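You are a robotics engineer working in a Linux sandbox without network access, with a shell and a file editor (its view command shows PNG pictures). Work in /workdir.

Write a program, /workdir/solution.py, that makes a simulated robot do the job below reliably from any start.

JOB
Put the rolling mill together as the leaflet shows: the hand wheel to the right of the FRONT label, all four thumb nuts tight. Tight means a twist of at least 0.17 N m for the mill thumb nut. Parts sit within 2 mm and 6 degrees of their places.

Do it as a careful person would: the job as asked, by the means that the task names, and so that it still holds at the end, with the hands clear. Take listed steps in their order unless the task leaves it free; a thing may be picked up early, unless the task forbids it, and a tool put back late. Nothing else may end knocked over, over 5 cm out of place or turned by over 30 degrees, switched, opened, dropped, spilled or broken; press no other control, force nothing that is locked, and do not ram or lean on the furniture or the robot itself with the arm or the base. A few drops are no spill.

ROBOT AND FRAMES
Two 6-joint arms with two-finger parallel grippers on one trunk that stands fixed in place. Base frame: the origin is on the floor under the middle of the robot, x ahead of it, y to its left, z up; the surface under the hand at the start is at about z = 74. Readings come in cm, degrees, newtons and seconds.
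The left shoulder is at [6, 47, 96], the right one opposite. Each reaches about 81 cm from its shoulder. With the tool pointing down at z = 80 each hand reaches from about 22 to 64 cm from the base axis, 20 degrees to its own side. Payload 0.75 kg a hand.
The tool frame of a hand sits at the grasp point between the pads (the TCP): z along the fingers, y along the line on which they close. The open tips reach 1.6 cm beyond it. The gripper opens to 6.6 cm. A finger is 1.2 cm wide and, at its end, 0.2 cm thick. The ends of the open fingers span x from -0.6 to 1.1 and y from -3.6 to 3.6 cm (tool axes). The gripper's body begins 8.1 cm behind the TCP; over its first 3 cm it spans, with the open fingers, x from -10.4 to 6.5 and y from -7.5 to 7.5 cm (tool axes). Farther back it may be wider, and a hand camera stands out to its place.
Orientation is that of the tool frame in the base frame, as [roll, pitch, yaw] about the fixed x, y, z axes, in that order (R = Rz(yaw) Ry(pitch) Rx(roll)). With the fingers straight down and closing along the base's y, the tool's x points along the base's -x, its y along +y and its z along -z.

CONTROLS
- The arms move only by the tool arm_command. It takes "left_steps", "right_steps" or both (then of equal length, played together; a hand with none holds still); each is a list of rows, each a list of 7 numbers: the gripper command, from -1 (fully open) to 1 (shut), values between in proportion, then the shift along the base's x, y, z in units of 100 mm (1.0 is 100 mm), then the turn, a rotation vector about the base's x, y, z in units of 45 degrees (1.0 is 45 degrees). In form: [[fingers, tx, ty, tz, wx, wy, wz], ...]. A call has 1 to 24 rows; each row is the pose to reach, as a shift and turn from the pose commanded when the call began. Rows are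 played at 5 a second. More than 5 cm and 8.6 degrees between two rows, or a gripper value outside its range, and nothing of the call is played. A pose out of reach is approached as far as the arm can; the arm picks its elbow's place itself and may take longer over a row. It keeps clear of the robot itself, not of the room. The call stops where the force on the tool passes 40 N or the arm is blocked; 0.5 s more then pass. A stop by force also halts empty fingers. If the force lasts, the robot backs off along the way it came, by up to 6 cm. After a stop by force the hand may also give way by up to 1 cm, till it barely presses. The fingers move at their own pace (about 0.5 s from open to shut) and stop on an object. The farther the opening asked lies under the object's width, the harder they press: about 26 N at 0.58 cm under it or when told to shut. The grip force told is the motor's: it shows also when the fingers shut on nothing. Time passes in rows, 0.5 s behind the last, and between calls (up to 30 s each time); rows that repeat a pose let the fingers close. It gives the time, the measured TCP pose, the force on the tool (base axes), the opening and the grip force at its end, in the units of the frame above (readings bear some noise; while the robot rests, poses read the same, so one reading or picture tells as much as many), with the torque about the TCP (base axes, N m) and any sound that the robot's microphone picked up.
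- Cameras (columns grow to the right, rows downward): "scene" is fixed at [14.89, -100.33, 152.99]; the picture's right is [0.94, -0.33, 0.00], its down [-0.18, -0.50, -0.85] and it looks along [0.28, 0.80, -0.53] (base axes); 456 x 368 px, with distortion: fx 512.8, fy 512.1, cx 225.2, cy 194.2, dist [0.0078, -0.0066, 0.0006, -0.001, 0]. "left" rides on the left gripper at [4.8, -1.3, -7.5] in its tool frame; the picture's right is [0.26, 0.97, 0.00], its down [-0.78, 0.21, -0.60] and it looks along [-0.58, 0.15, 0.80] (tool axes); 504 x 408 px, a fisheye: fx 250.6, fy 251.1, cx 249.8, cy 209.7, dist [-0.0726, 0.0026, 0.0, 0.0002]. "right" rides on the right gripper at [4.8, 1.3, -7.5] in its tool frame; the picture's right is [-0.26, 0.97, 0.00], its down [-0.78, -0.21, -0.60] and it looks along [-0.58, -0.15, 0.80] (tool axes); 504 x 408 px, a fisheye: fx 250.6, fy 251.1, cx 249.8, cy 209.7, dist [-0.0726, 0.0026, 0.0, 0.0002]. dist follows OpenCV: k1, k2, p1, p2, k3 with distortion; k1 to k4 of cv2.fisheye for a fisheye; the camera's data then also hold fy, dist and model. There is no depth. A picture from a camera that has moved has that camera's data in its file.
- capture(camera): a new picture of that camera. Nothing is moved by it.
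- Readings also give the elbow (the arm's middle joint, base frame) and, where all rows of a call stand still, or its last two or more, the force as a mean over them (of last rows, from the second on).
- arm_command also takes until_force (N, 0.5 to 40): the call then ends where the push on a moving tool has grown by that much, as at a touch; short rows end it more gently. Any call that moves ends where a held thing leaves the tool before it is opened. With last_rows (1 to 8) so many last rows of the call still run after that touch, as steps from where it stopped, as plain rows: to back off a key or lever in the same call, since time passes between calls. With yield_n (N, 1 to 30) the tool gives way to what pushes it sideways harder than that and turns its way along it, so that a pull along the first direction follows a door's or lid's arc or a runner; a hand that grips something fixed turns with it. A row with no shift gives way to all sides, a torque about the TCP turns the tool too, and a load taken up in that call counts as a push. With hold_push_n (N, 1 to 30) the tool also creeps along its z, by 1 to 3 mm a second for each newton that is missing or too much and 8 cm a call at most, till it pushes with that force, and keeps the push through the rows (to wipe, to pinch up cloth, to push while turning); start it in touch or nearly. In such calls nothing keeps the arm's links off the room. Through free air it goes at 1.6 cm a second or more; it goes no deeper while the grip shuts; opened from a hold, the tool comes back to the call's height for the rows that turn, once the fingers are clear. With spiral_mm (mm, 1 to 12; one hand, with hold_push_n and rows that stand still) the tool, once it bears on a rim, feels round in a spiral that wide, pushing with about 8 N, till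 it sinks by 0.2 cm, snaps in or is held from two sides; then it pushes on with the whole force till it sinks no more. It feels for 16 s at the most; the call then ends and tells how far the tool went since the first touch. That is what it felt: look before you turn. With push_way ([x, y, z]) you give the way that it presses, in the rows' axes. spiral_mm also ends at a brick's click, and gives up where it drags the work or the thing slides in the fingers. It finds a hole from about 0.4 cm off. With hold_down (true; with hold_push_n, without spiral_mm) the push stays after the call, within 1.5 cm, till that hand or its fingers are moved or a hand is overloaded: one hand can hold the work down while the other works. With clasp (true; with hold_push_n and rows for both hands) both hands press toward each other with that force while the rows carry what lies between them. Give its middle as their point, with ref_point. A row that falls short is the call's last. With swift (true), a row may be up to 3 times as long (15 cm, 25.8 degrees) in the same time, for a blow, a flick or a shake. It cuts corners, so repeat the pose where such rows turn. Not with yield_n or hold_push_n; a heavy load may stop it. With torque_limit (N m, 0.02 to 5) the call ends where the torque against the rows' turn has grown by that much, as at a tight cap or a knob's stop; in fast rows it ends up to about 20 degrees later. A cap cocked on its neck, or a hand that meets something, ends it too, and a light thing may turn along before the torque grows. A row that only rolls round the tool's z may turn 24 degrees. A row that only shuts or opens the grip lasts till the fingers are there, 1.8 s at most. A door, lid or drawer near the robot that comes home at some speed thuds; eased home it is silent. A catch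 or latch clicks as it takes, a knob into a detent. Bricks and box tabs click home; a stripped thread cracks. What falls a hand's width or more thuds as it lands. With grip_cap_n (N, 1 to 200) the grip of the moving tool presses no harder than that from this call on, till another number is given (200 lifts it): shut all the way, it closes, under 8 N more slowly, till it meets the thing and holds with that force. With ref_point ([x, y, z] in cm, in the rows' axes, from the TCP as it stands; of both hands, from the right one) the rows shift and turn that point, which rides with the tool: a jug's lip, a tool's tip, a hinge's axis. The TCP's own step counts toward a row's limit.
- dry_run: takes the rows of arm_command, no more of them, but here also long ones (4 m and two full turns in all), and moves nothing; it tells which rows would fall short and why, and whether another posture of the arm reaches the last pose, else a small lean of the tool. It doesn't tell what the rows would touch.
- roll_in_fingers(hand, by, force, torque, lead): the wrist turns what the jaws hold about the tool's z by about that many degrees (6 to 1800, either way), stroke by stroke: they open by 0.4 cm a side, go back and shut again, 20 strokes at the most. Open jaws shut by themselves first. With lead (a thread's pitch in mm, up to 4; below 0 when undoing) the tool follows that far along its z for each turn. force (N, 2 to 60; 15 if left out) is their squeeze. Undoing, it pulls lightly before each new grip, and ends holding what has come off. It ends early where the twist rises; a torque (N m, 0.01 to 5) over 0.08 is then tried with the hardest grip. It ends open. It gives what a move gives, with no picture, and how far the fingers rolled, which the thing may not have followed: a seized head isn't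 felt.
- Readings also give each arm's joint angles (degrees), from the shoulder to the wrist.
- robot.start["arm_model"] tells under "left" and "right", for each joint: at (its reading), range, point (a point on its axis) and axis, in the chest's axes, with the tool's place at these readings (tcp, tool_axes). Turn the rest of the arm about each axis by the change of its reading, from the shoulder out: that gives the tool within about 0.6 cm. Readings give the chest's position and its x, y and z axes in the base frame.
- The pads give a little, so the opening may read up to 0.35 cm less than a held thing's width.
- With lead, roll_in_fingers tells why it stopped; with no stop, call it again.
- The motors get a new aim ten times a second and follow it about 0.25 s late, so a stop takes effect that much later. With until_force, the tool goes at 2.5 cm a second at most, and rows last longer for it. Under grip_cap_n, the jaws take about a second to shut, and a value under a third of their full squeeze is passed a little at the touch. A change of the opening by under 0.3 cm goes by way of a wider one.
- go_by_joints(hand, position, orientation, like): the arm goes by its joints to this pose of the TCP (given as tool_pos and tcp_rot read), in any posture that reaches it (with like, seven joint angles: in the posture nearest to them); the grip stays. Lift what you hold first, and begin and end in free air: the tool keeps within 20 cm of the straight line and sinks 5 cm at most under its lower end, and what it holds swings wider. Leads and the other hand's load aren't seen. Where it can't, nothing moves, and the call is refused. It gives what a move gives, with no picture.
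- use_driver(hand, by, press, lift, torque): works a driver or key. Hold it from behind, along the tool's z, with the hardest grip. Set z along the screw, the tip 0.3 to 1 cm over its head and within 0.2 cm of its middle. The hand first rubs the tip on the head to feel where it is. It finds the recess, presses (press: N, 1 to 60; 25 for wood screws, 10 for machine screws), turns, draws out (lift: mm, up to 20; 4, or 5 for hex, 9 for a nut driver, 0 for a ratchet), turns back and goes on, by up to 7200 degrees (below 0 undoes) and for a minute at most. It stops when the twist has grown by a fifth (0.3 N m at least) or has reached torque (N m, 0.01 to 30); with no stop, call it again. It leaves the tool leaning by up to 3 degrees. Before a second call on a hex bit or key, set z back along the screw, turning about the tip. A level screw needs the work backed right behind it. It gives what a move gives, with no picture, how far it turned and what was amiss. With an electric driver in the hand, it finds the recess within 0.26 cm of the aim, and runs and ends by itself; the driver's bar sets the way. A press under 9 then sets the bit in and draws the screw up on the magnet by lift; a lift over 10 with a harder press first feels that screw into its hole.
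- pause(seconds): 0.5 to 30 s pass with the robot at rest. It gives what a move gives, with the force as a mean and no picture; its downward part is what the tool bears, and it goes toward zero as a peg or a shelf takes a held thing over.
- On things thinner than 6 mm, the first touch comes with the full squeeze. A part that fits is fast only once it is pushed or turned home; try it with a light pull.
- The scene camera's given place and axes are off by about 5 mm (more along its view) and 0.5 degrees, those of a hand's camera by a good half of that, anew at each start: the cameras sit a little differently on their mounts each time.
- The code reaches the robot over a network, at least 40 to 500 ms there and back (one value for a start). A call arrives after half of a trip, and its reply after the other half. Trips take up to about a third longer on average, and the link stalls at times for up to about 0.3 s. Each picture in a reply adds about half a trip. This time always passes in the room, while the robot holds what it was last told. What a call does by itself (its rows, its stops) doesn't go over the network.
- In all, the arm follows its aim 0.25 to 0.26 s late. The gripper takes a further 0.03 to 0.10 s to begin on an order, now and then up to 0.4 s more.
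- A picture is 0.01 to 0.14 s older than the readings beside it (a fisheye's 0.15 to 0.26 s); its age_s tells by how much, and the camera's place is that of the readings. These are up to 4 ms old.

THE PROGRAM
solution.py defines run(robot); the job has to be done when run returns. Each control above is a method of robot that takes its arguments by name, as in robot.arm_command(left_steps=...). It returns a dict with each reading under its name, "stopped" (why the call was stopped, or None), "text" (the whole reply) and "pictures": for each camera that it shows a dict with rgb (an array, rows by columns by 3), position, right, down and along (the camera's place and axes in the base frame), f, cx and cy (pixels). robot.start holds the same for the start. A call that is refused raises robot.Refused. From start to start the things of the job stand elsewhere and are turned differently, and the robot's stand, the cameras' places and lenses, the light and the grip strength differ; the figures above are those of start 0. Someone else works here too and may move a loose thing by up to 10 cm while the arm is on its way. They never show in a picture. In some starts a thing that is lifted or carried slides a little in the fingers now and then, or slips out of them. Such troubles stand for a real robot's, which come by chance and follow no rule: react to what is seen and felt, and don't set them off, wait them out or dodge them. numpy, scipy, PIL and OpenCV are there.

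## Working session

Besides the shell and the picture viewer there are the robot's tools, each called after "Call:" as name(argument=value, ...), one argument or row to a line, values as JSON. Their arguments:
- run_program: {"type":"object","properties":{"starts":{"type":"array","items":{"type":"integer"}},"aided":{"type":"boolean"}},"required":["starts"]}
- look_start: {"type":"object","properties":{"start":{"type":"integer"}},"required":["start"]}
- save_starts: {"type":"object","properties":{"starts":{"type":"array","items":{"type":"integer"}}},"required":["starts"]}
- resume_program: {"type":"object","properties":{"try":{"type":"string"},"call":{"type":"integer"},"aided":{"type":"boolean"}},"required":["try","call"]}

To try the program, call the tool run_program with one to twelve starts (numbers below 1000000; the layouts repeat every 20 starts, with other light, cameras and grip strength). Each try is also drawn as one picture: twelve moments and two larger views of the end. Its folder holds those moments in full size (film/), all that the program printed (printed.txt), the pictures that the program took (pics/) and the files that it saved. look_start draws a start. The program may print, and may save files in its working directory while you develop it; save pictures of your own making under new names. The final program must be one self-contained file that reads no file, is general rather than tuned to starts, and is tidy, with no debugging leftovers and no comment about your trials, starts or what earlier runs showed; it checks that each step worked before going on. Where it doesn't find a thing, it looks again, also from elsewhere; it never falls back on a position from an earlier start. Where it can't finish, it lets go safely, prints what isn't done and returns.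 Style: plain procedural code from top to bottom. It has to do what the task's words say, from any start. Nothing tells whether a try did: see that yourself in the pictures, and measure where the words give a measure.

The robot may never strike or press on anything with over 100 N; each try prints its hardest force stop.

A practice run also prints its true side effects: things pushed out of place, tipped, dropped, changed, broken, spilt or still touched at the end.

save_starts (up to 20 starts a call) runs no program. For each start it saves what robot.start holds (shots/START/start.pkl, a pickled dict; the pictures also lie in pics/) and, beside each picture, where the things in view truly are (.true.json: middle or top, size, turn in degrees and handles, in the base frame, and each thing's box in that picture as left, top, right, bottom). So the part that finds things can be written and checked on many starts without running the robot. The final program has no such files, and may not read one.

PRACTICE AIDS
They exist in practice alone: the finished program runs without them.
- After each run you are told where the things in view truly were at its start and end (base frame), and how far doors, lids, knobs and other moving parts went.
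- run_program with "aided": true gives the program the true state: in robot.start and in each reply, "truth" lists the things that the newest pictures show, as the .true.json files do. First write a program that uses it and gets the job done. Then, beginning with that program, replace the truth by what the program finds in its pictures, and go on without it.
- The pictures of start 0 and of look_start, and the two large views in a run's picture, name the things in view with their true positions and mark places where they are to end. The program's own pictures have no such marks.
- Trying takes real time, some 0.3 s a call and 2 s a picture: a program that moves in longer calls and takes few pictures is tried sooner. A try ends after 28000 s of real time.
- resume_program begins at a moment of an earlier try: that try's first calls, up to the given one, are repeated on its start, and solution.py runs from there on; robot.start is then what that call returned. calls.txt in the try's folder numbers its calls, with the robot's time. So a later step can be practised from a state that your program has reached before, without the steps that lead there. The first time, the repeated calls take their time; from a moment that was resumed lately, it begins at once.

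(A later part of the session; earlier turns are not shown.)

```bash
cd /workdir; sed -n 620,1130p final.py
```

```text
# A joint comes to rest off its aim by a lag, which depends on the way it last went and is learnt on the go.

TIPS = np.array([0.37, 0.0, 1.4])
OPEN = 6.6
FIRST_LAGS = np.array([[0.3, 1.6, 1.1, 0.1, 0.1, 0.3], [-0.3, 0.2, 0.1, -0.1, 0.0, -0.3]]) * DEG
STIFFNESS = np.array([5000, 20000, 22000, 6000, 3700, 1000])
state = {}
arms = {}
parts = []


class Trouble(Exception):
    """A step did not work."""


def read_pose(hand):
    reading = state['reading']
    return pose(reading[hand + '_tool_pos'], Rotation.from_euler('xyz', reading[hand + '_tcp_rot'], True).as_matrix())


def joints(hand):
    return joints_for(hand, read_pose(hand))


def tool_at(hand, q):
    return pose(arms[hand]['error'][6:]) @ forward(hand, q + arms[hand]['error'][:6])


def joints_at(hand, T):
    return joints_for(hand, pose(-arms[hand]['error'][6:]) @ T) - arms[hand]['error'][:6]


def tool(hand):
    return tool_at(hand, joints(hand))


def gap_of(hand):
    return state['reading'][hand + '_finger_gap']


def nearer_hand(point):
    return min(SIDE, key=lambda hand: length(point - SHOULDER[hand]))


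def within_limits(q, spare=0.0):
    return np.all((q > JOINT_LOW + spare * DEG) & (q < JOINT_HIGH - spare * DEG), -1)


def hanging(hand, position, lean=0.0, spin=0.0):
    """A tool pose that points down, leaning away from the shoulder and spun about itself by so many degrees."""
    outward = turn(Z * heading(position - SHOULDER[hand]))
    return pose(position, outward @ turn(Y * (180 - lean) * DEG) @ turn(Z * spin * DEG))


def play(hand, aims, **options):
    """Sends joint aims, one a row. Tells whether all were played."""
    arm = arms[hand]
    for first in range(0, len(aims), 24):
        start, batch = forward(hand, arm['aim']), np.clip(aims[first:first + 24], AIM_LOW, AIM_HIGH)
        rows = [[1 - 2 * arm['gap'] / OPEN, *(T - start)[:3, 3] / 10, *turn_of(T[:3, :3] @ start[:3, :3].T) / (45 * DEG)]
                for T in (forward(hand, q) for q in batch)]
        state['reading'] = state['robot'].arm_command(**{hand + '_steps': np.array(rows).tolist()}, **options)
        arm['aim'] = batch[-1]
        if state['reading']['stopped'] or 'out of reach' in state['reading']['text']:
            lose_aim(hand)
        if arm['load'] and gap_of(hand) < 0.55 * arm['load']['width']:
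            lose(arm['load'], 'slipped from the fingers')
        if state['reading']['stopped']:
            return False
    return True


def aim_for(hand, q, way=0):
    """The aim at which the joints, each going its way, come to rest at q while the hand exerts its force."""
    back, ahead = arms[hand]['lags']
    return q - 0.5 * (back * (1 - way) + ahead * (1 + way)) + arms[hand]['force'] @ rates_of(hand, q, TIPS)[:3] / STIFFNESS


def lose_aim(hand):
    """Notes that the robot has changed the commanded pose by itself."""
    arms[hand].update(aim=joints(hand), sure=False)


def regain_aim(hand):
    """In free air, commands a known pose again."""
    arm = arms[hand]
    if not arm['sure']:
        aim = np.clip(aim_for(hand, joints(hand)), AIM_LOW, AIM_HIGH)
        T = forward(hand, aim)
        try:
            state['reading'] = state['robot'].go_by_joints(
                hand=hand, position=T[:3, 3].tolist(), like=np.insert(aim / DEG, 2, 0).tolist(),
                orientation=Rotation.from_matrix(T[:3, :3]).as_euler('xyz', True).tolist())
        except state['robot'].Refused:
            return
        arm.update(aim=aim, sure=not state['reading']['stopped'])


def rows_between(hand, a, b, pace):
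    """Joint aims from a to b that move the tool by at most pace a row, and slowly if the elbow is nearly straight."""
    count, pace = 1, min(pace, max(1.2, (min(a[2], b[2]) / DEG - 15) / 12))
    while True:
        aims = np.linspace(a, b, count + 1)
        poses = [forward(hand, q) for q in aims]
        steps = np.array([step_of(inv(S) @ T) for S, T in zip(poses, poses[1:])])
        excess = max(length(steps[:, :3]).max() / pace, length(steps[:, 3:]).max() / (8.2 * DEG))
        if excess <= 1:
            return list(aims[1:])
        count = int(count * excess) + 1


def follow(hand, path, pace=4.0, free=True):
    """Moves through joint angles, aiming past each joint's lag. In free air the lags are learnt."""
    arm = arms[hand]
    if free:
        regain_aim(hand)
    last, aims = joints(hand), [arm['aim']]
    for q in path:
        way = np.sign(q - last) * (abs(q - last) > 0.02 * DEG)
        aims += rows_between(hand, aims[-1], np.clip(aim_for(hand, q, way), AIM_LOW, AIM_HIGH), pace)
        last = q
    if len(aims) > 4:
        aims = list(uniform_filter1d(np.array([aims[0], *aims, aims[-1]]), 3, axis=0, mode='nearest'))
    while abs(aims[-1] - aims[-2])[:5].max() > 1.0 * DEG:
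        aims.insert(-1, 0.4 * aims[-2] + 0.6 * aims[-1])
    done = play(hand, aims[1:])
    if free and not done:
        raise Trouble('the arm was stopped on its way')
    if free and arm['sure']:
        surprise = np.clip(joints(hand) - last, -0.6 * DEG, 0.6 * DEG)
        lags = arm['lags'] + surprise * (0.45 * abs(way) + 0.15 * np.array([-way, way]))
        width = FIRST_LAGS[0] - FIRST_LAGS[1]
        middle = np.clip(lags.mean(0), FIRST_LAGS[1] - 1.5 * DEG, FIRST_LAGS[0] + 1.5 * DEG)
        arm['lags'] = middle + np.outer([0.5, -0.5], np.clip(lags[0] - lags[1], 0.5 * width, 1.6 * width))
    return done


def line_of(hand, start, end, spacing=2.0):
    """Joint angles along the straight way between two tool poses."""
    step = step_of(inv(start) @ end)
    count = int(max(length(step[:3]) / spacing, length(step[3:]) / (8 * DEG))) + 1
    return [joints_at(hand, stepped(start, step * k / count)) for k in range(1, count + 1)]


def slide(hand, T, pace=2.5, free=True):
    return follow(hand, line_of(hand, tool(hand), T), pace, free)


def rates_of(hand, q, point):
    """How each joint shifts a point on the tool and turns the tool."""
    elbow, wrist, axes, T = links(hand, q + arms[hand]['error'][:6])
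    levers = apply(T, point) - np.array([SHOULDER[hand], SHOULDER[hand], elbow, wrist, wrist, wrist])
    return np.c_[cross_rows(axes, levers), axes].T


def miss_of(hand, q, T, point):
    """The shift of a point on the tool and the turn that are missing to the pose T, and how the joints make them."""
    S = tool_at(hand, q)
    return np.r_[apply(T, point) - apply(S, point), turn_of(T[:3, :3] @ S[:3, :3].T)], rates_of(hand, q, point)


def trimmed(hand, q, T, point, moving=()):
    """Joint angles nearest to the pose T by the wrist and the given other joints, and what is still missing."""
    miss, rates = miss_of(hand, q, T, point)
    rates = rates * np.isin(np.arange(6), (*moving, 3, 4, 5))
    weights = 1 / np.array([0.02, 0.02, 0.15, DEG, DEG, 0.3 * DEG])
    step = np.linalg.lstsq(np.vstack([rates * weights[:, None], np.eye(6) / (15 * DEG)]),
                           np.r_[miss * weights, np.zeros(6)], rcond=None)[0]
    step = step / max(1, abs(step[:3]).max() / (3 * DEG))
    return q + step, miss - rates @ step


def settle(hand, T, point, across, height, tries=5):
    """Brings a point that rides with the tool to its place at T. The wrist sticks least and does what it can.

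    It ends early if the hand bears on something."""
    allowed = np.array([across, across, height, 1.3 * DEG, 1.3 * DEG, 0.8 * DEG])
    for _ in range(tries):
        if np.all(abs(miss_of(hand, joints(hand), T, point)[0]) < allowed) or state['reading'][hand + '_force'][2] > 15:
            return
        for moving in ((), (0,), (1,), (0, 1), (0, 1, 2)):
            q, rest = trimmed(hand, joints(hand), T, point, moving)
            if np.all(abs(rest) < 0.85 * allowed):
                break
        follow(hand, [q])


def set_gap(hand, gap, **options):
    arms[hand]['gap'] = min(gap, OPEN)
    return play(hand, [arms[hand]['aim']] * 2, **options)


# ---------------------------------------------------------------- keeping clear of things

FINGER = [faces_of(solid).astype(np.float32) for solid in finger_solids(0)[::2]]
HOUSINGS = [box((-2.6, 2.6), (-7.5, 7.5), (-11, -7.6)), box((-3.6, 3.6), (-4, 4), (-22, -8.1)),
            box((-10.4, 0), (-3.2, 3.2), (-14.5, -9.3)), box((2, 6.8), (-3, 3), (-9.5, -7.7))]
HAND_CORNERS = np.vstack([blade[:4] for blade in finger_solids(3.5)[:2]] + HOUSINGS)


def nearest(points, faces):
    """Roughly the least distance from points to convex solids, negative inside."""
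    planes = np.vstack(faces).astype(np.float32)
    first = np.cumsum([0] + [len(f) for f in faces[:-1]])
    return np.maximum.reduceat(planes[:, :3] @ points.T.astype(np.float32) + planes[:, 3:], first).min(initial=9.0)


def obstacles(without=None):
    """Points on everything that stands on the bench."""
    standing = [part for part in parts if part is not without and not part['hand']]
    return np.vstack([np.zeros((0, 3))] + [apply(part['pose'], SHAPES[part['kind']]['cloud']) for part in standing])


def inside_board(points):
    """How far points lie inside the edge of the board, seen from above."""
    flat = apply(inv(state['home']), points)[..., :2]
    return np.minimum(flat - BOARD_SPAN[:, 0], BOARD_SPAN[:, 1] - flat).min(-1)


def floor_under(points):
    """The height of the robot's stand, the board or the table."""
    return np.where(points[..., 0] < STAND_FRONT, STAND, np.where(inside_board(points) > -0.6, BOARD, TABLE))


def headroom(tools):
    """How far the hand is above what is under it, for a tool pose or an array of them."""
    corners = HAND_CORNERS @ tools[..., :3, :3].swapaxes(-1, -2) + tools[..., None, :3, 3]
    return (corners[..., 2] - floor_under(corners)).min(-1)


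def clearance(tools, gaps, points):
    """Room between points and the fingers, body and camera of the hand, for a tool pose or an array of them."""
    tools, gaps = np.reshape(tools, (-1, 4, 4)).astype(np.float32), np.reshape(gaps, (-1, 1))
    away, room = length(points - tools[:, :3, 3].mean(0)), np.full(len(tools), 3.0)
    far, local = (tools[:, :3, :3].swapaxes(1, 2) @ (np.float32(chosen).T - tools[:, :3, 3:])
                  for chosen in (points[(away > 5) & (away < 24)][::2], points[away < 10]))
    for corners in np.float32(HOUSINGS):
        outside = abs(far - corners.mean(0)[:, None]) - np.ptp(corners, axis=0)[:, None] / 2
        room = np.minimum(room, outside.max(1).min(1, initial=3.0))
    local[:, 1] = abs(local[:, 1]) - gaps / 2
    near = np.nonzero((abs(local[:, 0]) < 5) & (abs(local[:, 1] - 1.3) < 3.6) & (abs(local[:, 2] + 3) < 7))
    distances = np.full(local[:, 0].shape, 3.0, np.float32)
    distances[near] = np.minimum(*((f[:, :3] @ local[near[0], :, near[1]].T + f[:, 3:]).max(0) for f in FINGER))
    return np.minimum(room, distances.min(1, initial=3.0))


def travel(hand, T):
    """Goes up, across as low as is clear, and down to the tool pose T."""
    start, points, load = tool(hand), obstacles(), arms[hand]['load']

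    def clear(q):
        S = tool_at(hand, q)
        if load and nearest(apply(inv(S @ load['held']), points), SHAPES[load['kind']]['faces']) < 2.0:
            return False
        return clearance(S, OPEN, points)[0] > 2.0 and S[2, 3] > BOARD + 5

    for level in range(81, 103, 3):
        a, b = (raised(S, max(0, level - S[2, 3])) for S in (start, T))
        across = rows_between(hand, joints_at(hand, a), joints_at(hand, b), 2.5)
        if all(clear(q) for q in across[:-1]):
            break
    up, down = (line_of(hand, S, E, 3.5) if abs(S - E).max() > 0.1 else [] for S, E in ((start, a), (b, T)))
    follow(hand, up + across[-1:] + down)


def park(hand):
    T = hanging(hand, SHOULDER[hand] + [25, 3 * SIDE[hand], 3])
    if length((tool(hand) - T)[:3, 3]) > 4:
        travel(hand, T)


# ---------------------------------------------------------------- seeing where things are

def look(hand):
    view = make_view(hand, state['robot'].capture(camera=hand)['pictures'][hand], joints(hand), gap_of(hand))
    arms[hand]['lens'] = view['lens']
    return view


def camera_of(view):
    return tool_at(view['hand'], view['q']) @ arms[view['hand']]['eye']


def screens_in(view, things):
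    back = inv(camera_of(view))
    return [f for thing in things for f in faces_in(back @ thing['pose'], SHAPES[thing['kind']]['faces'])]


def neighbours(point, without=None):
    """The things that may stand in the way of a view of a point."""
    return [part for part in parts if part is not without and part['kind'] != 'board'
            and length(part['pose'][:2, 3] - point[:2]) < (9 if part['seat'] is None else 25)]


def locate(view, kind, guess, slack, radius=0.0, others=()):
    """Fits a part that lies within radius of a guessed pose, perhaps behind other things."""
    camera, form, screens = camera_of(view), SHAPES[kind], screens_in(view, others)
    seen = inv(camera) @ guess
    starts = [seen] + [match(view, form, seen, radius, screens)[1]] if radius else [seen]
    reaches = (12, 7, 4, 3, 2) if radius > 1 and length(form['corners']).max() > 5 else (6, 4, 3, 2)
    result = max((fit(view, form, seen, slack, screens, reaches, start) for start in starts), key=lambda r: r['score'])
    return {**result, 'pose': camera @ result['pose']}


def calibrate_arms(sightings, mill):
    """Finds the arms' errors and the pose of the frame, which stands level on the board, from views of it."""
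    spread = np.tile(np.r_[np.array([0.7, 0.5, 0.5, 3, 2, 2]) * DEG, 0.5, 0.5, 0.5], 2)
    for _ in range(4):
        rows = [np.eye(18, 21) / spread[:, None]]
        wanted = [-np.r_[arms['left']['error'], arms['right']['error']] / spread]
        for hand, q, seen, slack in sightings:
            miss, rates = miss_of(hand, q, mill @ inv(seen), seen[:3, 3])
            J = np.zeros((6, 21))
            J[:, np.arange(9) + 9 * (hand == 'right')], J[:, 18:] = np.c_[rates, np.eye(6, 3)], -np.eye(6)[:, [0, 1, 5]]
            W = np.linalg.inv(np.linalg.cholesky(slack + slack_of(0.06, 0.12))) @ np.kron(np.eye(2), mill[:3, :3].T)
            W = W / (1 + np.sum((W @ miss) ** 2) / 12) ** 0.25
            rows.append(W @ J)
            wanted.append(W @ miss)
        step = np.linalg.lstsq(np.vstack(rows), np.concatenate(wanted), rcond=None)[0]
        arms['left']['error'], arms['right']['error'] = arms['left']['error'] + step[:9], arms['right']['error'] + step[9:18]
        mill = pose(mill[:3, 3] + [*step[18:20], 0], turn(Z * step[20]) @ mill[:3, :3])
    return mill


# ---------------------------------------------------------------- finding the parts

COUNTS = {'wheel': 1, 'yoke': 1, 'handle': 1, 'gear': 2, 'cap': 2, 'bronze': 2, 'nut': 4, 'double': 2, 'roller': 1}
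# For each kind: its telltale paint, the height over the table and the spread at which that shows, and where on it.
SIGNS = {'frame': (GREEN, 2.0, 4.0, 0), 'wheel': (RED, 4.0, 1.0, -7), 'roller': (STEEL, 4.0, 2.0, 0),
         'yoke': (GREEN, 2.0, 3.5, 0), 'handle': (RED, 4.0, 1.8, 0), 'gear': (IRON, 1.5, 1.5, 0),
         'cap': (BLUE, 2.0, 1.0, 0), 'bronze': (BRONZE, 1.4, 1.0, 0), 'double': (BRASS, 2.0, 1.0, 0),
         'nut': (BRASS, 1.6, 0.8, 0)}
# The turn about its upright axis, in degrees, after which a part looks the same again.
PERIODS = {'frame': 180, 'wheel': 360, 'roller': 180, 'yoke': 180, 'handle': 180, 'gear': 22.5, 'cap': 180,
           'bronze': 180, 'double': 180, 'nut': 15}
BLOCKS = ('bronze', 'double', 'cap')
ROLLERS = ('wheel', 'roller')
# The turns, in degrees, after which a part that falls over comes to rest.
FALLS = {'bronze': (90 * X, 90 * Y, 180 * X), 'cap': (90 * X, 90 * Y, 180 * X), 'double': (90 * X, 90 * Y),
         'nut': (48 * X, 90 * X, 180 * X), 'gear': (90 * X, 144 * X, 180 * X), 'handle': (108 * X, 70 * Y)}
BENCH = np.stack(np.meshgrid(np.arange(20, 80, 0.4), np.arange(-50, 66, 0.4), indexing='ij'), -1)


def shown(view, points, others=()):
    """Pixels of points in a view, and how well it shows them: not at all if hidden, the better the nearer."""
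    seen = apply(inv(camera_of(view)), points)
    pixels = project(view['lens'], seen)
    column, row = np.clip(pixels.round().astype(int), 0, np.array(view['clear'].shape[::-1]) - 1).T
    worth = view['clear'][row, column] * (length(seen) < 48) * np.minimum(22 / length(seen), 1.5) ** 3
    worth[worth > 0] *= ~hidden(seen[worth > 0], view['fingers'] + screens_in(view, others))
    return pixels, worth


def spots_of(views, kind, others):
    """Places on the bench where the views agree on a part's paint, the likeliest first."""
    paint, height, spread, _ = SIGNS[kind]
    points = np.insert(BENCH, 2, TABLE + height, 2)
    votes, total = 0, 0.15
    for view in views:
        if 'worth' not in view:
            coarse = np.insert(BENCH[1::3, 1::3], 2, TABLE + 2, 2)
            worth = shown(view, coarse.reshape(-1, 3), others[:1])[1].reshape(coarse.shape[:2])
            view['worth'] = cv2.resize(worth, BENCH.shape[1::-1])
        pixels = project(view['lens'], apply(inv(camera_of(view)), points))
        votes, total = votes + view['worth'] * read_pixels(paint_map(view, paint, False), pixels), total + view['worth']
    votes = votes / total / 255
    for other in others:
        corners = (apply(other['pose'], 1.1 * SHAPES[other['kind']]['corners'])[:, :2] - BENCH[0, 0]) / 0.4
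        cv2.fillConvexPoly(votes, cv2.convexHull(corners[:, ::-1].round().astype(np.int32)), 0)
    votes = cv2.GaussianBlur(votes, (0, 0), spread / 0.4)
    reach = np.minimum(*(length(BENCH - SHOULDER[hand][:2]) for hand in SIDE))
    peaks = (votes == cv2.dilate(votes, np.ones((11, 11)))) & (votes > 0.04) & (reach < 77)
    return points[peaks][np.argsort(-votes[peaks])]


def on_bench(spot):
    """Whether a spot is on the bench, which ends a little in front of the board."""
    return inside_board(spot) > -22 and apply(inv(state['home']), spot)[0] > BOARD_SPAN[0, 0] - 6.5


def resting(kind):
    """How a part rests on level ground: the hand wheel props up its end of the roller."""
    return turn(-7.9 * DEG * X * (kind == 'wheel'))


def stances(kind, fallen=False):
    """The ways in which a part may lie, as rotations."""
    step = 7.5 if kind == 'gear' else 15
    leans = [np.eye(3)] + [turn(20 * DEG * w) for w in (X, -X, Y, -Y) if kind in BLOCKS] + [resting(kind)] * (kind == 'wheel')
    if not fallen:
        return [turn(Z * yaw * DEG) @ R for R in leans for yaw in np.arange(0, PERIODS[kind], step)]
    return [turn(Z * yaw * DEG) @ turn(fall * DEG) for fall in FALLS[kind]
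            for yaw in (np.arange(0, PERIODS[kind], step) if kind == 'double' or fall[0] == 180 else range(0, 360, 15))]


def refine_over(views, kind, T, slack, others):
    """Fits a part to several views in turn. Returns its pose and how well they bear it out."""
    scores = []
    for view in views + views:
        camera = camera_of(view)
        result = fit(view, SHAPES[kind], inv(camera) @ T, slack, screens_in(view, others),
                     (5, 3, 2) if len(scores) < len(views) else (2,))
        T, slack = camera @ result['pose'], result['slack'] + slack_of(0.1, 0.5)
        scores.append(result['score'])
    return np.mean(scores[len(views):]), T


def recognise(views, kind, spot, rotations, others):
    """The best pose of a part at a spot, out of the given rotations, and its score."""
    around = spot + 1.5 * SIGNS[kind][2] * np.array([X, -X, Y, -Y, 0 * Z])
    worth = [np.prod(shown(view, around, others)[1] + 0.02) for view in views]
    views = [views[k] for k in np.argsort(worth)[::-1][:3] if worth[k] >= 1e-4 * max(worth)]
    camera, screens, tries = camera_of(views[0]), screens_in(views[0], others), []
    radius = 3.5 if kind == 'roller' else 0.5 + 0.6 * SIGNS[kind][2]
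    cradled = length(apply(state['home'], CRADLES + SIGNS[kind][3] * Y) - spot).min() < 3 if kind in ROLLERS else False
    for R in rotations:
        height = SIGNS[kind][1] if cradled else 0.6 - (SHAPES[kind]['corners'] @ R[2]).min()
        guess = pose((*spot[:2], TABLE + height), R) @ pose(-SIGNS[kind][3] * Y)
        score, seen = match(views[0], SHAPES[kind], inv(camera) @ guess, radius, screens)
        ray = camera[:3, :3] @ seen[:3, 3]
        tries.append((score, pose(camera[:3, 3] + ray * (guess[2, 3] - camera[2, 3]) / ray[2], R)))
    tries = sorted(tries, key=lambda t: -t[0])[:2 + len(tries) // 20]
    return max((refine_over(views, kind, T, slack_of(0.6, 10), others) for _, T in tries), key=lambda t: t[0])


def grounded(kind, T):
    """The pose of a part that seems to be just over or under the ground, moved onto it. If it has nothing to lean on, level."""
    points, up = apply(T, SHAPES[kind]['cloud']), T[:3, :3] @ np.round(0.53 * T[2, :3])
    if kind in ROLLERS:
        return T
    if up.any() and min(abs(inside_board(points)).min(), cKDTree(obstacles()).query(points)[0].min()) > 1.0:
        T = pose(T[:3, 3], turn_onto(up, Z) @ T[:3, :3])
        points = apply(T, SHAPES[kind]['cloud'])
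    gap = (points[:, 2] - np.where(inside_board(points) > 0.3, BOARD, TABLE)).min()
    return raised(T, -gap) if abs(gap) < 0.6 else T


def overlap(a, b):
    """Whether two parts would take up the same room."""
    return length((a['pose'] - b['pose'])[:3, 3]) < 1.8 * (a['kind'] == b['kind']) or any(
        nearest(apply(inv(p['pose']) @ q['pose'], SHAPES[q['kind']]['cloud']), SHAPES[p['kind']]['faces']) < -0.3
        for p, q in ((a, b), (b, a)))


def new_part(kind, T, seat=None):
    return {'kind': kind, 'pose': T, 'seat': seat, 'hand': None}


def forget(part):
    parts[:] = [other for other in parts if other is not part]


def identify(views, kind, spot):
    """The score and pose of a part at a spot, upright or fallen over."""
    others = neighbours(spot)
    score, T = recognise(views, kind, spot, stances(kind), others)
    if kind in BLOCKS and score < 0.55 or kind in FALLS and kind in state['last seen']:
        fallen_score, fallen = recognise(views, kind, spot, stances(kind, True), others)
        if fallen_score > score + 0.04:
            return fallen_score - 0.04, fallen
    return score, T


def look_at(point, radius, views=()):
    """Takes a view of all within a radius of a point, from another side than the given views."""
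    points, others, choices = obstacles(), neighbours(point), []
    around = point + radius * np.array([X, -X, Y, -Y, 0 * Z]) + Z
    hand = nearer_hand(point)
    fingers = faces_in(inv(arms[hand]['eye']), map(faces_of, finger_solids(OPEN)))
    inward = unit((SHOULDER[hand] - point) * [1, 1, 0])
    for back, rise, lean, spin in itertools.product((-3, 2, 7, 14), (4, 8, 13), (0, 20, 35), range(-120, 121, 40)):
        T = hanging(hand, point + back * inward + (radius + rise) * Z, lean, spin)
        view = {**arms[hand], 'hand': hand, 'q': joints_at(hand, T), 'fingers': fingers}
        if within_limits(view['q']) and min(headroom(T), clearance(T, OPEN, points)[0]) > 2.0:
            apart = min([length((camera_of(view) - camera_of(other))[:3, 3]) for other in views] + [8])
            worth = shown(view, around, others)[1] * unit(apply(inv(camera_of(view)), around))[:, 2] ** 3
            choices.append((np.prod(worth + 0.01) ** 0.2 * (1 + apart) ** 2, T))
    if choices:
        park(OTHER[hand])
        arms[hand]['gap'] = OPEN
        travel(hand, max(choices, key=lambda choice: choice[0])[1])
    return look(hand)


def missing(kind):
    return COUNTS[kind] - sum(part['kind'] == kind for part in parts)


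def find_parts(views, closer):
    """Adds the missing parts that the views show. With closer, doubtful spots get a closer look."""
    for kind in filter(missing, COUNTS):
        known = [part for part in parts if part['kind'] != 'board']
        spots = [*apply(state['home'], CRADLES[:1])] * (kind == 'roller')
        spots += [spot for spot in spots_of(views, kind, known) if on_bench(spot)]
        for spot in spots[:missing(kind) + (1 if closer else 4)]:
            if not missing(kind):
                break
            close = [look_at(spot, 3)] if closer else []
            score, T = identify(close + [look_at(spot, 3, close)] if closer else views, kind, spot)
            part = new_part(kind, grounded(kind, T))
            if score > (0.28 if closer else 0.33) and not any(overlap(part, other) for other in neighbours(spot)):
                parts.append(part)


def spot_frame(views):
    """The pose of the frame, but for a half turn."""
    tries = [recognise([view], 'frame', spot, stances('frame'), ()) for spot in spots_of(views, 'frame', [])[:2]
             for view in sorted(views, key=lambda v: -np.count_nonzero(shown(v, SHAPES['frame']['cloud'] + spot)[1]))[:3]]
    score, T = max(tries, key=lambda t: t[0], default=(0, None))
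    if score < 0.25:
        raise Trouble('the frame was not found')
```

```bash
cd /workdir; sed -n 1130,1600p final.py
```

```text
        raise Trouble('the frame was not found')
    return pose((*T[:2, 3], BOARD), turn(Z * heading(T[:, 0])))


def facing(T, way):
    """A pose or its half turn, whichever has its x nearer to a direction."""
    return T if T[:3, 0] @ way > 0 else T @ spun(np.pi * Z)


def find_frame(views):
    """Finds the frame, and with its help the errors of the arms."""
    mill, sightings = spot_frame(views), []
    for view in sorted(views, key=lambda v: -shown(v, apply(mill, SHAPES['frame']['cloud']))[1].sum()):
        found = locate(view, 'frame', mill, slack_of(1.5, 4), 2.4)
        if found['score'] > 0.35 and found['count'] > 40:
            seen = inv(tool_at(view['hand'], view['q'])) @ found['pose']
            sightings.append((view['hand'], view['q'], seen, found['slack']))
            mill = calibrate_arms(sightings, mill)
    if any(sum(sighting[0] == hand for sighting in sightings) < 3 for hand in SIDE):
        raise Trouble('the frame was not seen well enough')
    return mill


def colours_at(views, points, others):
    """The colours that the views show at points."""
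    pairs = [shown(view, points, others) for view in views]
    return np.vstack([read_pixels(view['rgb'], pixels[None])[0][worth > 0] for view, (pixels, worth) in zip(views, pairs)])


def label_side(mill):
    """The frame's pose with the FRONT label, which is lighter than the paint beside it, at its front."""
    mill = facing(mill, X)
    hand = nearer_hand(mill[:3, 3])
    park(OTHER[hand])
    travel(hand, mill @ pose((-15, 0, 16), turn(160 * DEG * Y)))
    view = look(hand)
    label, beside = (colours_at([view], apply(mill, [(-6.3, s * y, 0.6) for y in np.linspace(*ys, 10) for s in (1, -1)]), ())
                     for ys in ((0.2, 2.6), (3.7, 6.5)))
    bare = min(len(label), len(beside)) > 5 and label[:, 0].mean() < 1.15 * beside[:, 0].mean()
    return mill @ spun(np.pi * Z) if bare else mill


# Tool position, lean and spin of the left hand for the views of the bench. The right hand mirrors them.
ROUND = (((36, 43, 96), -5, 0), ((51, 42, 96), 0, 50), ((59, 27, 97), 15, 70), ((46, 27, 95), -8, 20),
         ((49, 13, 96), 12, -30), ((52, 9, 95), 25, 120), ((40, 8, 95), 0, 0), ((32, 14, 95), -10, -40),
         ((33, 28, 95), -12, 30))


def look_round(extra_spin=0):
    views = []
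    for hand, side in SIDE.items():
        park(OTHER[hand])
        arms[hand]['gap'] = OPEN
        for position, lean, spin in ROUND:
            travel(hand, hanging(hand, np.array(position) * [1, -side, 1], lean, -side * (spin + extra_spin)))
            views.append(look(hand))
    return views


def survey():
    """Calibrates cameras and arms, and finds the frame and the loose parts."""
    parts.clear()
    for hand in SIDE:
        park(hand)
        shots = []
        for gap in (1.3, 3.3, OPEN):
            set_gap(hand, gap)
            shots.append((state['robot'].capture(camera=hand)['pictures'][hand], gap_of(hand)))
        arms[hand].update(eye=calibrate_eye(hand, shots), error=np.zeros(9))
    views = look_round(-15 * state['troubles'] % 45)
    state['home'] = label_side(find_frame(views))
    parts.extend([new_part('frame', state['home'], pose()), new_part('board', state['home'])])
    move_mill(state['home'])
    bare = apply(state['home'], [(x, y, 0) for x in np.arange(-17, 12, 1.5) for y in (-14, -12, -10, 10, 12)])
    for hand in SIDE:
        colours = colours_at([view for view in views if view['hand'] == hand], bare, parts[:1])
        unclipped = colours[:, 0] <= max(240, np.percentile(colours[:, 0], 15))
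        arms[hand]['tint'] = np.median(tint_of(colours[unclipped]), 0)
    for view in views:
        view['paints'].clear()
        del view['worth']
    find_parts(views, False)
    find_parts(views, True)


def find_below(views, kind, tops):
    """Adds a part if the views show it about at one of some poses or straight below that."""
    others = neighbours(tops[0][:3, 3])
    camera, screens = camera_of(views[0]), screens_in(views[0], others)
    tries = [match(views[0], SHAPES[kind], inv(camera) @ raised(T, -drop), 1.0, screens)
             for T in tops for drop in np.arange(0, T[2, 3] - TABLE, 0.5)]
    score, T = max((refine_over(views, kind, camera @ seen, slack_of(0.3, 6), others)
                    for _, seen in sorted(tries, key=lambda t: -t[0])[:5]), key=lambda t: t[0])
    if score > 0.36 and not any(overlap(new_part(kind, T), other) for other in others
                                if other['kind'] not in ('frame', 'yoke', 'gear') or other['kind'] == kind):
        parts.append(new_part(kind, T))


def search_near(kind):
    """Looks for a lost part around the place where it was last."""
    T = state['last seen'][kind]
    seat = min((state['work'] @ seats[0] for name, seats, _ in STEPS if name == kind and not seated_at(kind, seats[0])),
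               key=lambda seat: length((seat - T)[:3, 3]))
    places = [(raised(seat, 3), BOARD + 11)] * int(length((T - state['work'])[:2, 3]) < 12) + [(T, BOARD)]
    for top, height in places:
        if missing(kind):
            point, radius = np.r_[top[:2, 3], height], 2 + SIGNS[kind][2] + state['troubles'] % 3
            views = [look_at(point, radius)]
            views.append(look_at(point, radius + 4, views))
            find_parts(views, False)
            if missing(kind):
                find_below(views, kind, [T] + [top] * (top is not T))


def search_bench(kind):
    views = look_round(-20)
    find_parts(views, False)
    find_parts(views, True)
    if missing(kind):
        raise Trouble(f'a {kind} was not found')


# ---------------------------------------------------------------- choosing grips
# A grip is the pose of the tool in a part's own axes. Where no one grip suits both the place where a part lies
# and its seat, the part is set down on the way and gripped anew, by either hand.

PLAY, LET_GO = 1.5, 0.6
REGRIP_COST = 4.0
# The tilts, in degrees, from which parts surely drop back onto their feet.
RIGHTING = {'bronze': 22, 'double': 22, 'cap': 22, 'nut': 22, 'gear': 60, 'handle': 35}


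def pinches(kind):
    """Where the fingertips may close on a part: point, closing direction, width, cost, and whether it will do to mount it."""
    def around(count):
        return [turn(Z * np.pi * k / count)[0] for k in range(count)]

    if kind in BLOCKS:
        heights = {'bronze': (-0.35,), 'double': (0.4, -0.4), 'cap': (0.6,)}[kind]
        return [(z * Z, Y, 2.45, 0, True) for z in heights] + [((SHAPES[kind]['corners'][:, 2].max() - 0.9) * Z, X, 3.0, 1, False)]
    if kind in ROLLERS:
        return [(R @ (0, -1.2 * (kind == 'wheel'), -0.5), R @ X, 3.0, 0, True) for R in (turn(a * DEG * Y) for a in range(-30, 31, 6))]
    return {'yoke': [(-1.7 * Z, X, 3.0, 0, True), (-1.12 * Z, X, 3.0, 1, True)]
            + [(0 * Z, axis, 0.7, 5, False) for axis in around(6)],
            'nut': [(-0.25 * Z, axis, 2.35, 0, True) for axis in around(8)]
            + [(0.3 * Z, axis, 2.35, 2, False) for axis in around(8)],
            'gear': [(0.2 * Z, axis, 2.0, 0, True) for axis in around(8)]
            + [(-0.5 * Z, axis, 5.15, 3, False) for axis in around(16)[1::2]],
            'handle': [(-0.7 * Z, turn(a * DEG * Z) @ Y, 1.6, abs(a) / 10, not a) for a in (0, -20, 20)]
            + [(-0.1 * Z + y * Y, X, 1.6, 3, False) for y in (-0.3, 0.3)],
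            'frame': [(np.array([-3.9, y, 4.0]), Y, 1.8, 0, True) for y in (4.2, -4.2)]}[kind]


def rough_pinches(kind):
    """Pinches askew and off the middle, for a part that lies awkwardly."""
    chance, rows = np.random.default_rng(1), pinches(kind)
    for point, axis, width, cost, _ in rows * (900 // len(rows)):
        skew, shift = (np.cross(axis, chance.uniform(-size, size, 3)) for size in (32 * DEG, 0.3 * width))
        if nearest(np.array([point + shift]), [faces_of(SHAPES[kind]['corners'])]) < -0.35:
            yield point + shift, turn(skew) @ axis, width + 1.6 * length(skew), cost + 1 + 5 * length(skew) + 3 * length(shift), False


@functools.cache
def grips_of(kind, source=pinches):
    """All grips on a part, with their widths, their costs and whether they will do to mount it."""
    rows = []
    for point, axis, width, cost, exact in source(kind):
        for closing, angle in itertools.product((axis, -axis), np.arange(0, 360, 5)):
            along = turn(closing * angle * DEG) @ unit(closing * closing[2] - Z)
            rows.append((pose(point, np.c_[np.cross(closing, along), closing, along]) @ pose(-TIPS), width, cost, exact))
    grips, widths, costs, exact = (np.array(column) for column in zip(*rows))
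    room = np.concatenate([clearance(grips[k:k + 999], widths[k:k + 999] + PLAY, SHAPES[kind]['cloud'])
                           for k in range(0, len(grips), 999)])
    return [column[room > 0.1] for column in (grips, widths, costs + 4 * np.maximum(0.4 - room, 0), exact)]


def reach_costs(hand, tools, easy_lean):
    """How awkward each of an array of tool poses is, leaving aside other things: infinitely so if out of reach."""
    costs = np.full(len(tools), np.inf)
    wrists = tools[:, :3, 3] - HAND * tools[:, :3, 2] - SHOULDER[hand]
    down = np.flatnonzero((tools[:, 2, 2] < -0.45) & (length(wrists) < 61.5))
    if len(down):
        T = tools[down]
        q, above = joints_at(hand, T), joints_at(hand, raised(T, 4))
        room = headroom(T)
        cost = ((np.pi - tilt_of(T)) / (easy_lean * DEG)) ** 2 + 0.5 * (q[:, 5] / np.pi) ** 2 + 3 * np.maximum(0.35 - room, 0)
        cost += 1.5 * ~within_limits(q, np.array([5, 2.5, 10, 10, 8, 15]))
        cost += 2.5 * (np.minimum(q[:, 2] / DEG - 52, 0) / easy_lean) ** 2
        costs[down] = np.where(within_limits(q) & within_limits(above, -3) & (room > 0), cost, np.inf)
    return costs


def footprint(kind, T):
    return apply(T, SHAPES[kind]['cloud'])[:, :2]


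def is_small(part):
    """Whether a part is loose and easily moved out of the way."""
    return part['seat'] is None and part['kind'] not in ('board', 'yoke', *ROLLERS)


def lying(kind, spot, R):
    """The pose of a part that touches the ground at a spot."""
    return pose((*spot[:2], floor_under(spot) - (SHAPES[kind]['corners'] @ R[2]).min()), R)


def rests_for(part, rotations, mill):
    """Places on the board, or on the bench beside it, where a part can be set down, with their costs."""
    corners = SHAPES[part['kind']]['corners']
    radius = length(corners[:, :2]).max()
    spots = apply(state['home'], [(x, y, 0) for x in np.arange(0.75 * radius - 18, 10, 1.5) for y in np.arange(-28, 43, 1.5)])
    costs = 0.04 * length(spots - part['pose'][:3, 3]) + 0.03 * length(spots - mill[:3, 3])
    room = cKDTree(state['lane']).query(spots[:, :2])[0] - radius
    for other in parts:
        if other is not part:
            apart = cKDTree(footprint(other['kind'], other['pose'])).query(spots[:, :2])[0] - radius
            yields = (apart < 1.2) & (is_small(other) and not is_small(part))
            costs, room = costs + REGRIP_COST * yields, np.where(yields, room, np.minimum(room, apart))
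    costs += 0.6 * np.maximum(4 - room, 0)
    free = (room > 1.4 - 0.1 * radius) & ((inside_board(spots) > 0.75 * radius + 1.2) | (inside_board(spots) < -radius - 2.2))
    chosen = []
    for k in np.argsort(costs):
        if free[k] and all(length(spots[k] - spots[j]) > 4 for j in chosen):
            chosen.append(k)
    return [(lying(part['kind'], spots[k], R), costs[k] + 2 * (abs(R[2]).max() < 0.98)) for k in chosen[:40] for R in rotations]


def lyings(part):
    """The rotations in which to set a part down: upright, or leaning a little as it does. One that has fallen over
    may need to lie on another side first."""
    kind, tilt = part['kind'], tilt_of(part['pose']) / DEG
    sides = [resting(kind)]
    if kind in FALLS and tilt > (15 if kind in BLOCKS else 35):
        sides.append(turn(RIGHTING[kind] * DEG * unit(np.cross(part['pose'][2, :3] + 0.01 * Y, Z))))
    if kind in FALLS and tilt > 55:
        sides += [turn(way * fall * DEG) for fall in FALLS[kind] for way in (1, -1) if fall.max() <= 90]
    return [turn(Z * yaw * DEG) @ R for R in sides for yaw in np.arange(0, 360, 30)]


def mill_before(kind, T):
    """Points on the mill at T as it is just before the last part of a kind goes in."""
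    last = max(k for k, step in enumerate(STEPS) if step[0] == kind)
    built = [('frame', pose())] + [(step[0], step[1][0]) for step in STEPS[:last]]
    return np.vstack([apply(T @ seat, SHAPES[name]['cloud']) for name, seat in built])


def pick_costs(part, grips, widths, own, points=None):
    """How awkward each grip is on a part as it lies, for the better hand."""
    costs = np.minimum(*(reach_costs(hand, part['pose'] @ grips, 35) for hand in SIDE)) + own
    usable = np.argsort(costs)[:1500]
    room = np.zeros(len(costs))
    room[usable] = clearance(part['pose'] @ grips[usable], widths[usable] + PLAY, obstacles(part) if points is None else points)
    return costs + np.where(room > 0.05, 4 * np.maximum(0.6 - room, 0), np.inf)


def hemmed_in(part, mill):
    """Whether the mill, standing about there, would make a part much harder to pick up."""
    nearer = pose(unit((part['pose'] - mill)[:3, 3] * [1, 1, 0])) @ mill
    beside, alone = (pick_costs(part, *grips_of(part['kind'])[:3], points).min()
                     for points in (mill_before(part['kind'], nearer), np.zeros((0, 3))))
    return beside > alone + 0.3


def plan(part, seats, mill, aside=False, rough=False):
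    """The hand, the grip, its width and the pose to bring a part to next, and the seat if that pose is one of the seats.

    mill is where the mill will stand by then. With aside, the part is only to be set down out of the way.
    The more often a step has failed, the more the choice varies."""
    kind = part['kind']
    grips, widths, own, exact = grips_of(kind)
    if rough:
        more = grips_of(kind, rough_pinches)
        best = np.argsort(pick_costs(part, *more[:3]))[:300]
        grips, widths, own, exact = (np.concatenate([a, b[best]]) for a, b in zip(grips_of(kind), more))
    hands, count = list(SIDE), len(grips)
    own = own + np.random.default_rng(state['troubles']).uniform(0, max(state['tries'] - 1, 0), count)
    points = obstacles(part)
    later = np.vstack([points, mill_before(kind, mill)]) if aside else points

    def costs_at(T, easy_lean):
        return np.concatenate([reach_costs(hand, T @ grips, easy_lean) + own / 2 for hand in hands]).astype(np.float32)

    def check(k):
        around = later if k else points
        if k > len(seats):
            around = around[length(around - places[k][:3, 3]) > length(SHAPES[kind]['corners']).max()]
        usable = np.flatnonzero(costs[k] < np.inf)
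        gaps = widths[usable % count] + (LET_GO if 0 < k <= len(seats) else PLAY)
        room = clearance(places[k] @ grips[usable % count], gaps, around)
        costs[k, usable] += np.where(room > 0.05, 4 * np.maximum(0.6 - room, 0), np.inf)
        checked.add(k)

    def cheapest():
        """The cost of the best chain of moves, its first grip and its first goal."""
        while True:
            choices, onward = [], np.where(np.isnan(extras), 0, np.inf).astype(np.float32)
            for _ in range(4):
                total = costs + onward[:, None]
                holding = total.min(0)
                choices.append((holding, total.argmin(0), (costs + holding).argmin(1)))
                onward = np.where(np.isnan(extras), np.inf, (costs + holding).min(1) + extras)
            totals = [(costs[0] + holding).min() for holding, _, _ in choices]
            moves = int(np.argmin(totals[aside:])) + aside
            chain = [0]
            for _, goals, best_grips in choices[moves::-1]:
                chain.append(goals[best_grips[chain[-1]]])
            if totals[moves] == np.inf or checked.issuperset(chain):
                return totals[moves], choices[moves][2][0], chain[1]
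            check(next(k for k in chain if k not in checked))

    places = [part['pose']] + [mill @ seat for seat in seats]
    extras = np.float32([np.inf] + [np.nan] * len(seats))
    costs = np.array([costs_at(places[0], 35)] + [np.where(np.tile(exact, 2), costs_at(T, 16), np.inf) for T in places[1:]])
    checked = set(range(1, len(places))) if aside else set()
    cost, grip, goal = cheapest()
    if cost > REGRIP_COST + 1 + costs[0].min():
        rests = rests_for(part, lyings(part), mill)
        places += [T for T, _ in rests]
        extras = np.float32(np.r_[extras, [REGRIP_COST + extra for _, extra in rests]])
        costs = np.vstack([costs] + [costs_at(T, 35) for T, _ in rests])
        cost, grip, goal = cheapest()
    if cost > (20 if is_small(part) else 40) and not rough:
        return plan(part, seats, mill, aside, True)
    if cost == np.inf:
        lose(part, 'cannot be gripped as it seems to lie')
    seat = seats[goal - 1] if goal <= len(seats) else None
    return hands[grip // count], grips[grip % count], widths[grip % count], places[goal], seat


def lane_to(T):
    """The ground that the frame passes over on its way to T."""
    base = footprint('frame', parts[0]['pose'])[SHAPES['frame']['cloud'][:, 2] < 0.3]
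    return np.vstack([base + share * (T - parts[0]['pose'])[:2, 3] for share in np.linspace(0, 1, 12)])


def work_place():
    """The nearest place on the board where the hand that fetches the rollers can come straight down on every stud."""
    shoulder = SHOULDER[nearer_hand(apply(state['home'], CRADLES[0]))]
    fixed = cKDTree(np.vstack([footprint(p['kind'], p['pose']) for p in parts if p['kind'] in ('board', *ROLLERS)]))
    choices = []
    for x, y in itertools.product(np.arange(-14, 1), np.arange(-14, 15)):
        T = state['home'] @ pose((x, y, 0))
        reach = length((apply(T, np.insert(STUDS, 2, 0, 1)) - shoulder)[:, :2]).max()
        choices.append((5 * max(reach - 56.3, 0) + np.hypot(x, y), T))
    return next((T for _, T in sorted(choices, key=lambda c: c[0]) if fixed.query(lane_to(T))[0].min() > 1.8), state['home'])


def spins(position, count, axis=Z):
    return [pose(position, turn(axis * 2 * np.pi * k / count)) for k in range(count)]


def flips(seats):
    return seats + [seat @ spun(np.pi * X) for seat in seats]


# The steps of the leaflet: the part, the poses in the mill that are all the same to it, and the heights over them
# at which it may catch on the mill. A nut's seat here is where its thread takes.
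STEPS = ([('bronze', spins((0, y, 4.2), 2), (7.1,)) for y in (-4.2, 4.2)]
         + [('wheel', [seat for seat in spins((0, 0, 4.95), 60, Y) if seat[2, 2] > 0.75], (6.6, 1.3))]
         + [('double', flips(spins((0, y, 6.52), 2)), (5.5, 1.3)) for y in (-4.2, 4.2)]
         + [('roller', [seat for seat in spins((0, 0, 8.05), 60, Y) if seat[2, 2] > 0.75], (3.5, 1.3))]
         + [('cap', spins((0, y, 9.25), 2), (2.4, 1.3)) for y in (-4.2, 4.2)]
         + [('yoke', spins((0, 0, 11.87), 2), (2.2,))]
         + [('nut', spins((*stud, 12.7), 16), (0.7,)) for stud in STUDS]
         + [('gear', [seat @ spun(Z * np.pi / 16) for seat in spins((0, y, 12.5), 16)], (1.75,)) for y in (-4.2, 4.2)]
         + [('handle', spins((0, 0, 13.97), 4)[1::2], (1.75, 0.8))])


# ---------------------------------------------------------------- picking up and setting down

WEIGHTS = {'wheel': 5.0, 'roller': 3.7, 'yoke': 4.7, 'double': 1.3, 'cap': 0.8, 'bronze': 0.6, 'nut': 0.2, 'gear': 0.9,
           'handle': 1.1}


def level_slack(T, across, height, tilt, spin):
    """The covariance, in a part's own axes, of errors that are given in the room's axes."""
    R = np.kron(np.eye(2), T[:3, :3])
    return R.T @ slack_of((across, across, height), (tilt, tilt, spin)) @ R


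def backed_off(T, distance):
    """A tool pose moved up along the faces of its fingers."""
    return pose(distance * unit(Z - T[2, 1] * T[:3, 1])) @ T


def held_pose(part):
    return tool(part['hand']) @ part['held']


def lose(part, why):
    """Gives a part up for lost, so that it will be looked for."""
    if part['hand']:
        part['pose'] = held_pose(part)
        arms[part['hand']].update(load=None, force=0 * Z)
    state['last seen'][part['kind']] = part['pose']
    forget(part)
    raise Trouble(f'the {part["kind"]} {why}')


def see_held(part, view, radius):
    """Finds how a part sits in the fingers. Tells how well it is seen."""
    guess = held_pose(part)
    tips = inv(part['held']) @ pose(TIPS)
    carry = np.kron(np.eye(2), tips[:3, :3])
    carry[:3, 3:] = np.cross(tips[:3, 3], tips[:3, :3].T).T
    slack = carry @ slack_of((0.05 + 0.3 * radius, 0.08, 0.05 + 0.2 * radius), (1.5, 2 + 6 * radius, 2 + 3 * radius)) @ carry.T
    found = locate(view, part['kind'], guess, slack, radius, neighbours(guess[:3, 3], part))
    part.update(pose=found['pose'], held=inv(tool(part['hand'])) @ found['pose'])
    return found['score']


def reach_for(hand, T, width):
    set_gap(hand, width + PLAY)
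    slide(hand, backed_off(T, 0.25))
    settle(hand, T, TIPS, 0.1, 0.13)


def pick(part, hand, grip, width):
    park(OTHER[hand])
    arms[hand]['gap'] = OPEN
    travel(hand, backed_off(part['pose'] @ grip, 4.5))
    found = locate(look(hand), part['kind'], part['pose'], level_slack(part['pose'], 0.5, 0.15, 2, 5), 1.0,
                   neighbours(part['pose'][:3, 3], part))
    if found['score'] < 0.22:
        lose(part, 'is not where it was')
    part.update(pose=found['pose'], taken=found['pose'])
    reach_for(hand, part['pose'] @ grip, width)
    set_gap(hand, 0)
    if not 0.55 * width < gap_of(hand) < width + 0.7:
        set_gap(hand, width + PLAY)
        lose(part, 'was missed')
    part.update(hand=hand, width=width, held=inv(tool(hand)) @ part['pose'])
    part['held'][1, 3] = inv(grip)[1, 3]
    arms[hand].update(load=part, force=WEIGHTS[part['kind']] * Z)
    slide(hand, raised(tool(hand), 3))
    before = held_pose(part)
    if see_held(part, look(hand), 0.5) < 0.2 or (before - part['pose'])[2, 3] > 0.25:
        raise Trouble(f'the {part["kind"]} sits badly in the fingers')


def let_go(part, play, distance):
    hand = part['hand']
    part['hand'] = None
    arms[hand].update(load=None, force=0 * Z)
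    set_gap(hand, gap_of(hand) + play)
    slide(hand, backed_off(tool(hand), distance))


def set_down(part, T):
    hand = part['hand']
    travel(hand, raised(T, 1.6) @ inv(part['held']))
    slide(hand, raised(T, 0.6) @ inv(part['held']))
    for height in (-0.1, -0.45):
        if (held_pose(part) - T)[2, 3] > 0.25:
            slide(hand, raised(T, height) @ inv(part['held']), 0.6, free=False)
    righted = turn_onto(T[:3, 2], Z) if tilt_of(T) < RIGHTING.get(part['kind'], 0) * DEG + 0.01 else np.eye(3)
    part['pose'] = T if T is part['taken'] else lying(part['kind'], held_pose(part)[:3, 3], righted @ T[:3, :3])
    let_go(part, PLAY, 4.5)


# ---------------------------------------------------------------- putting parts into the mill

def move_mill(T):
    state['work'] = T
    for part in parts:
        if part['seat'] is not None:
            part['pose'] = T @ part['seat']


def shape_mill():
    """Makes one shape of all that is built so far."""
```

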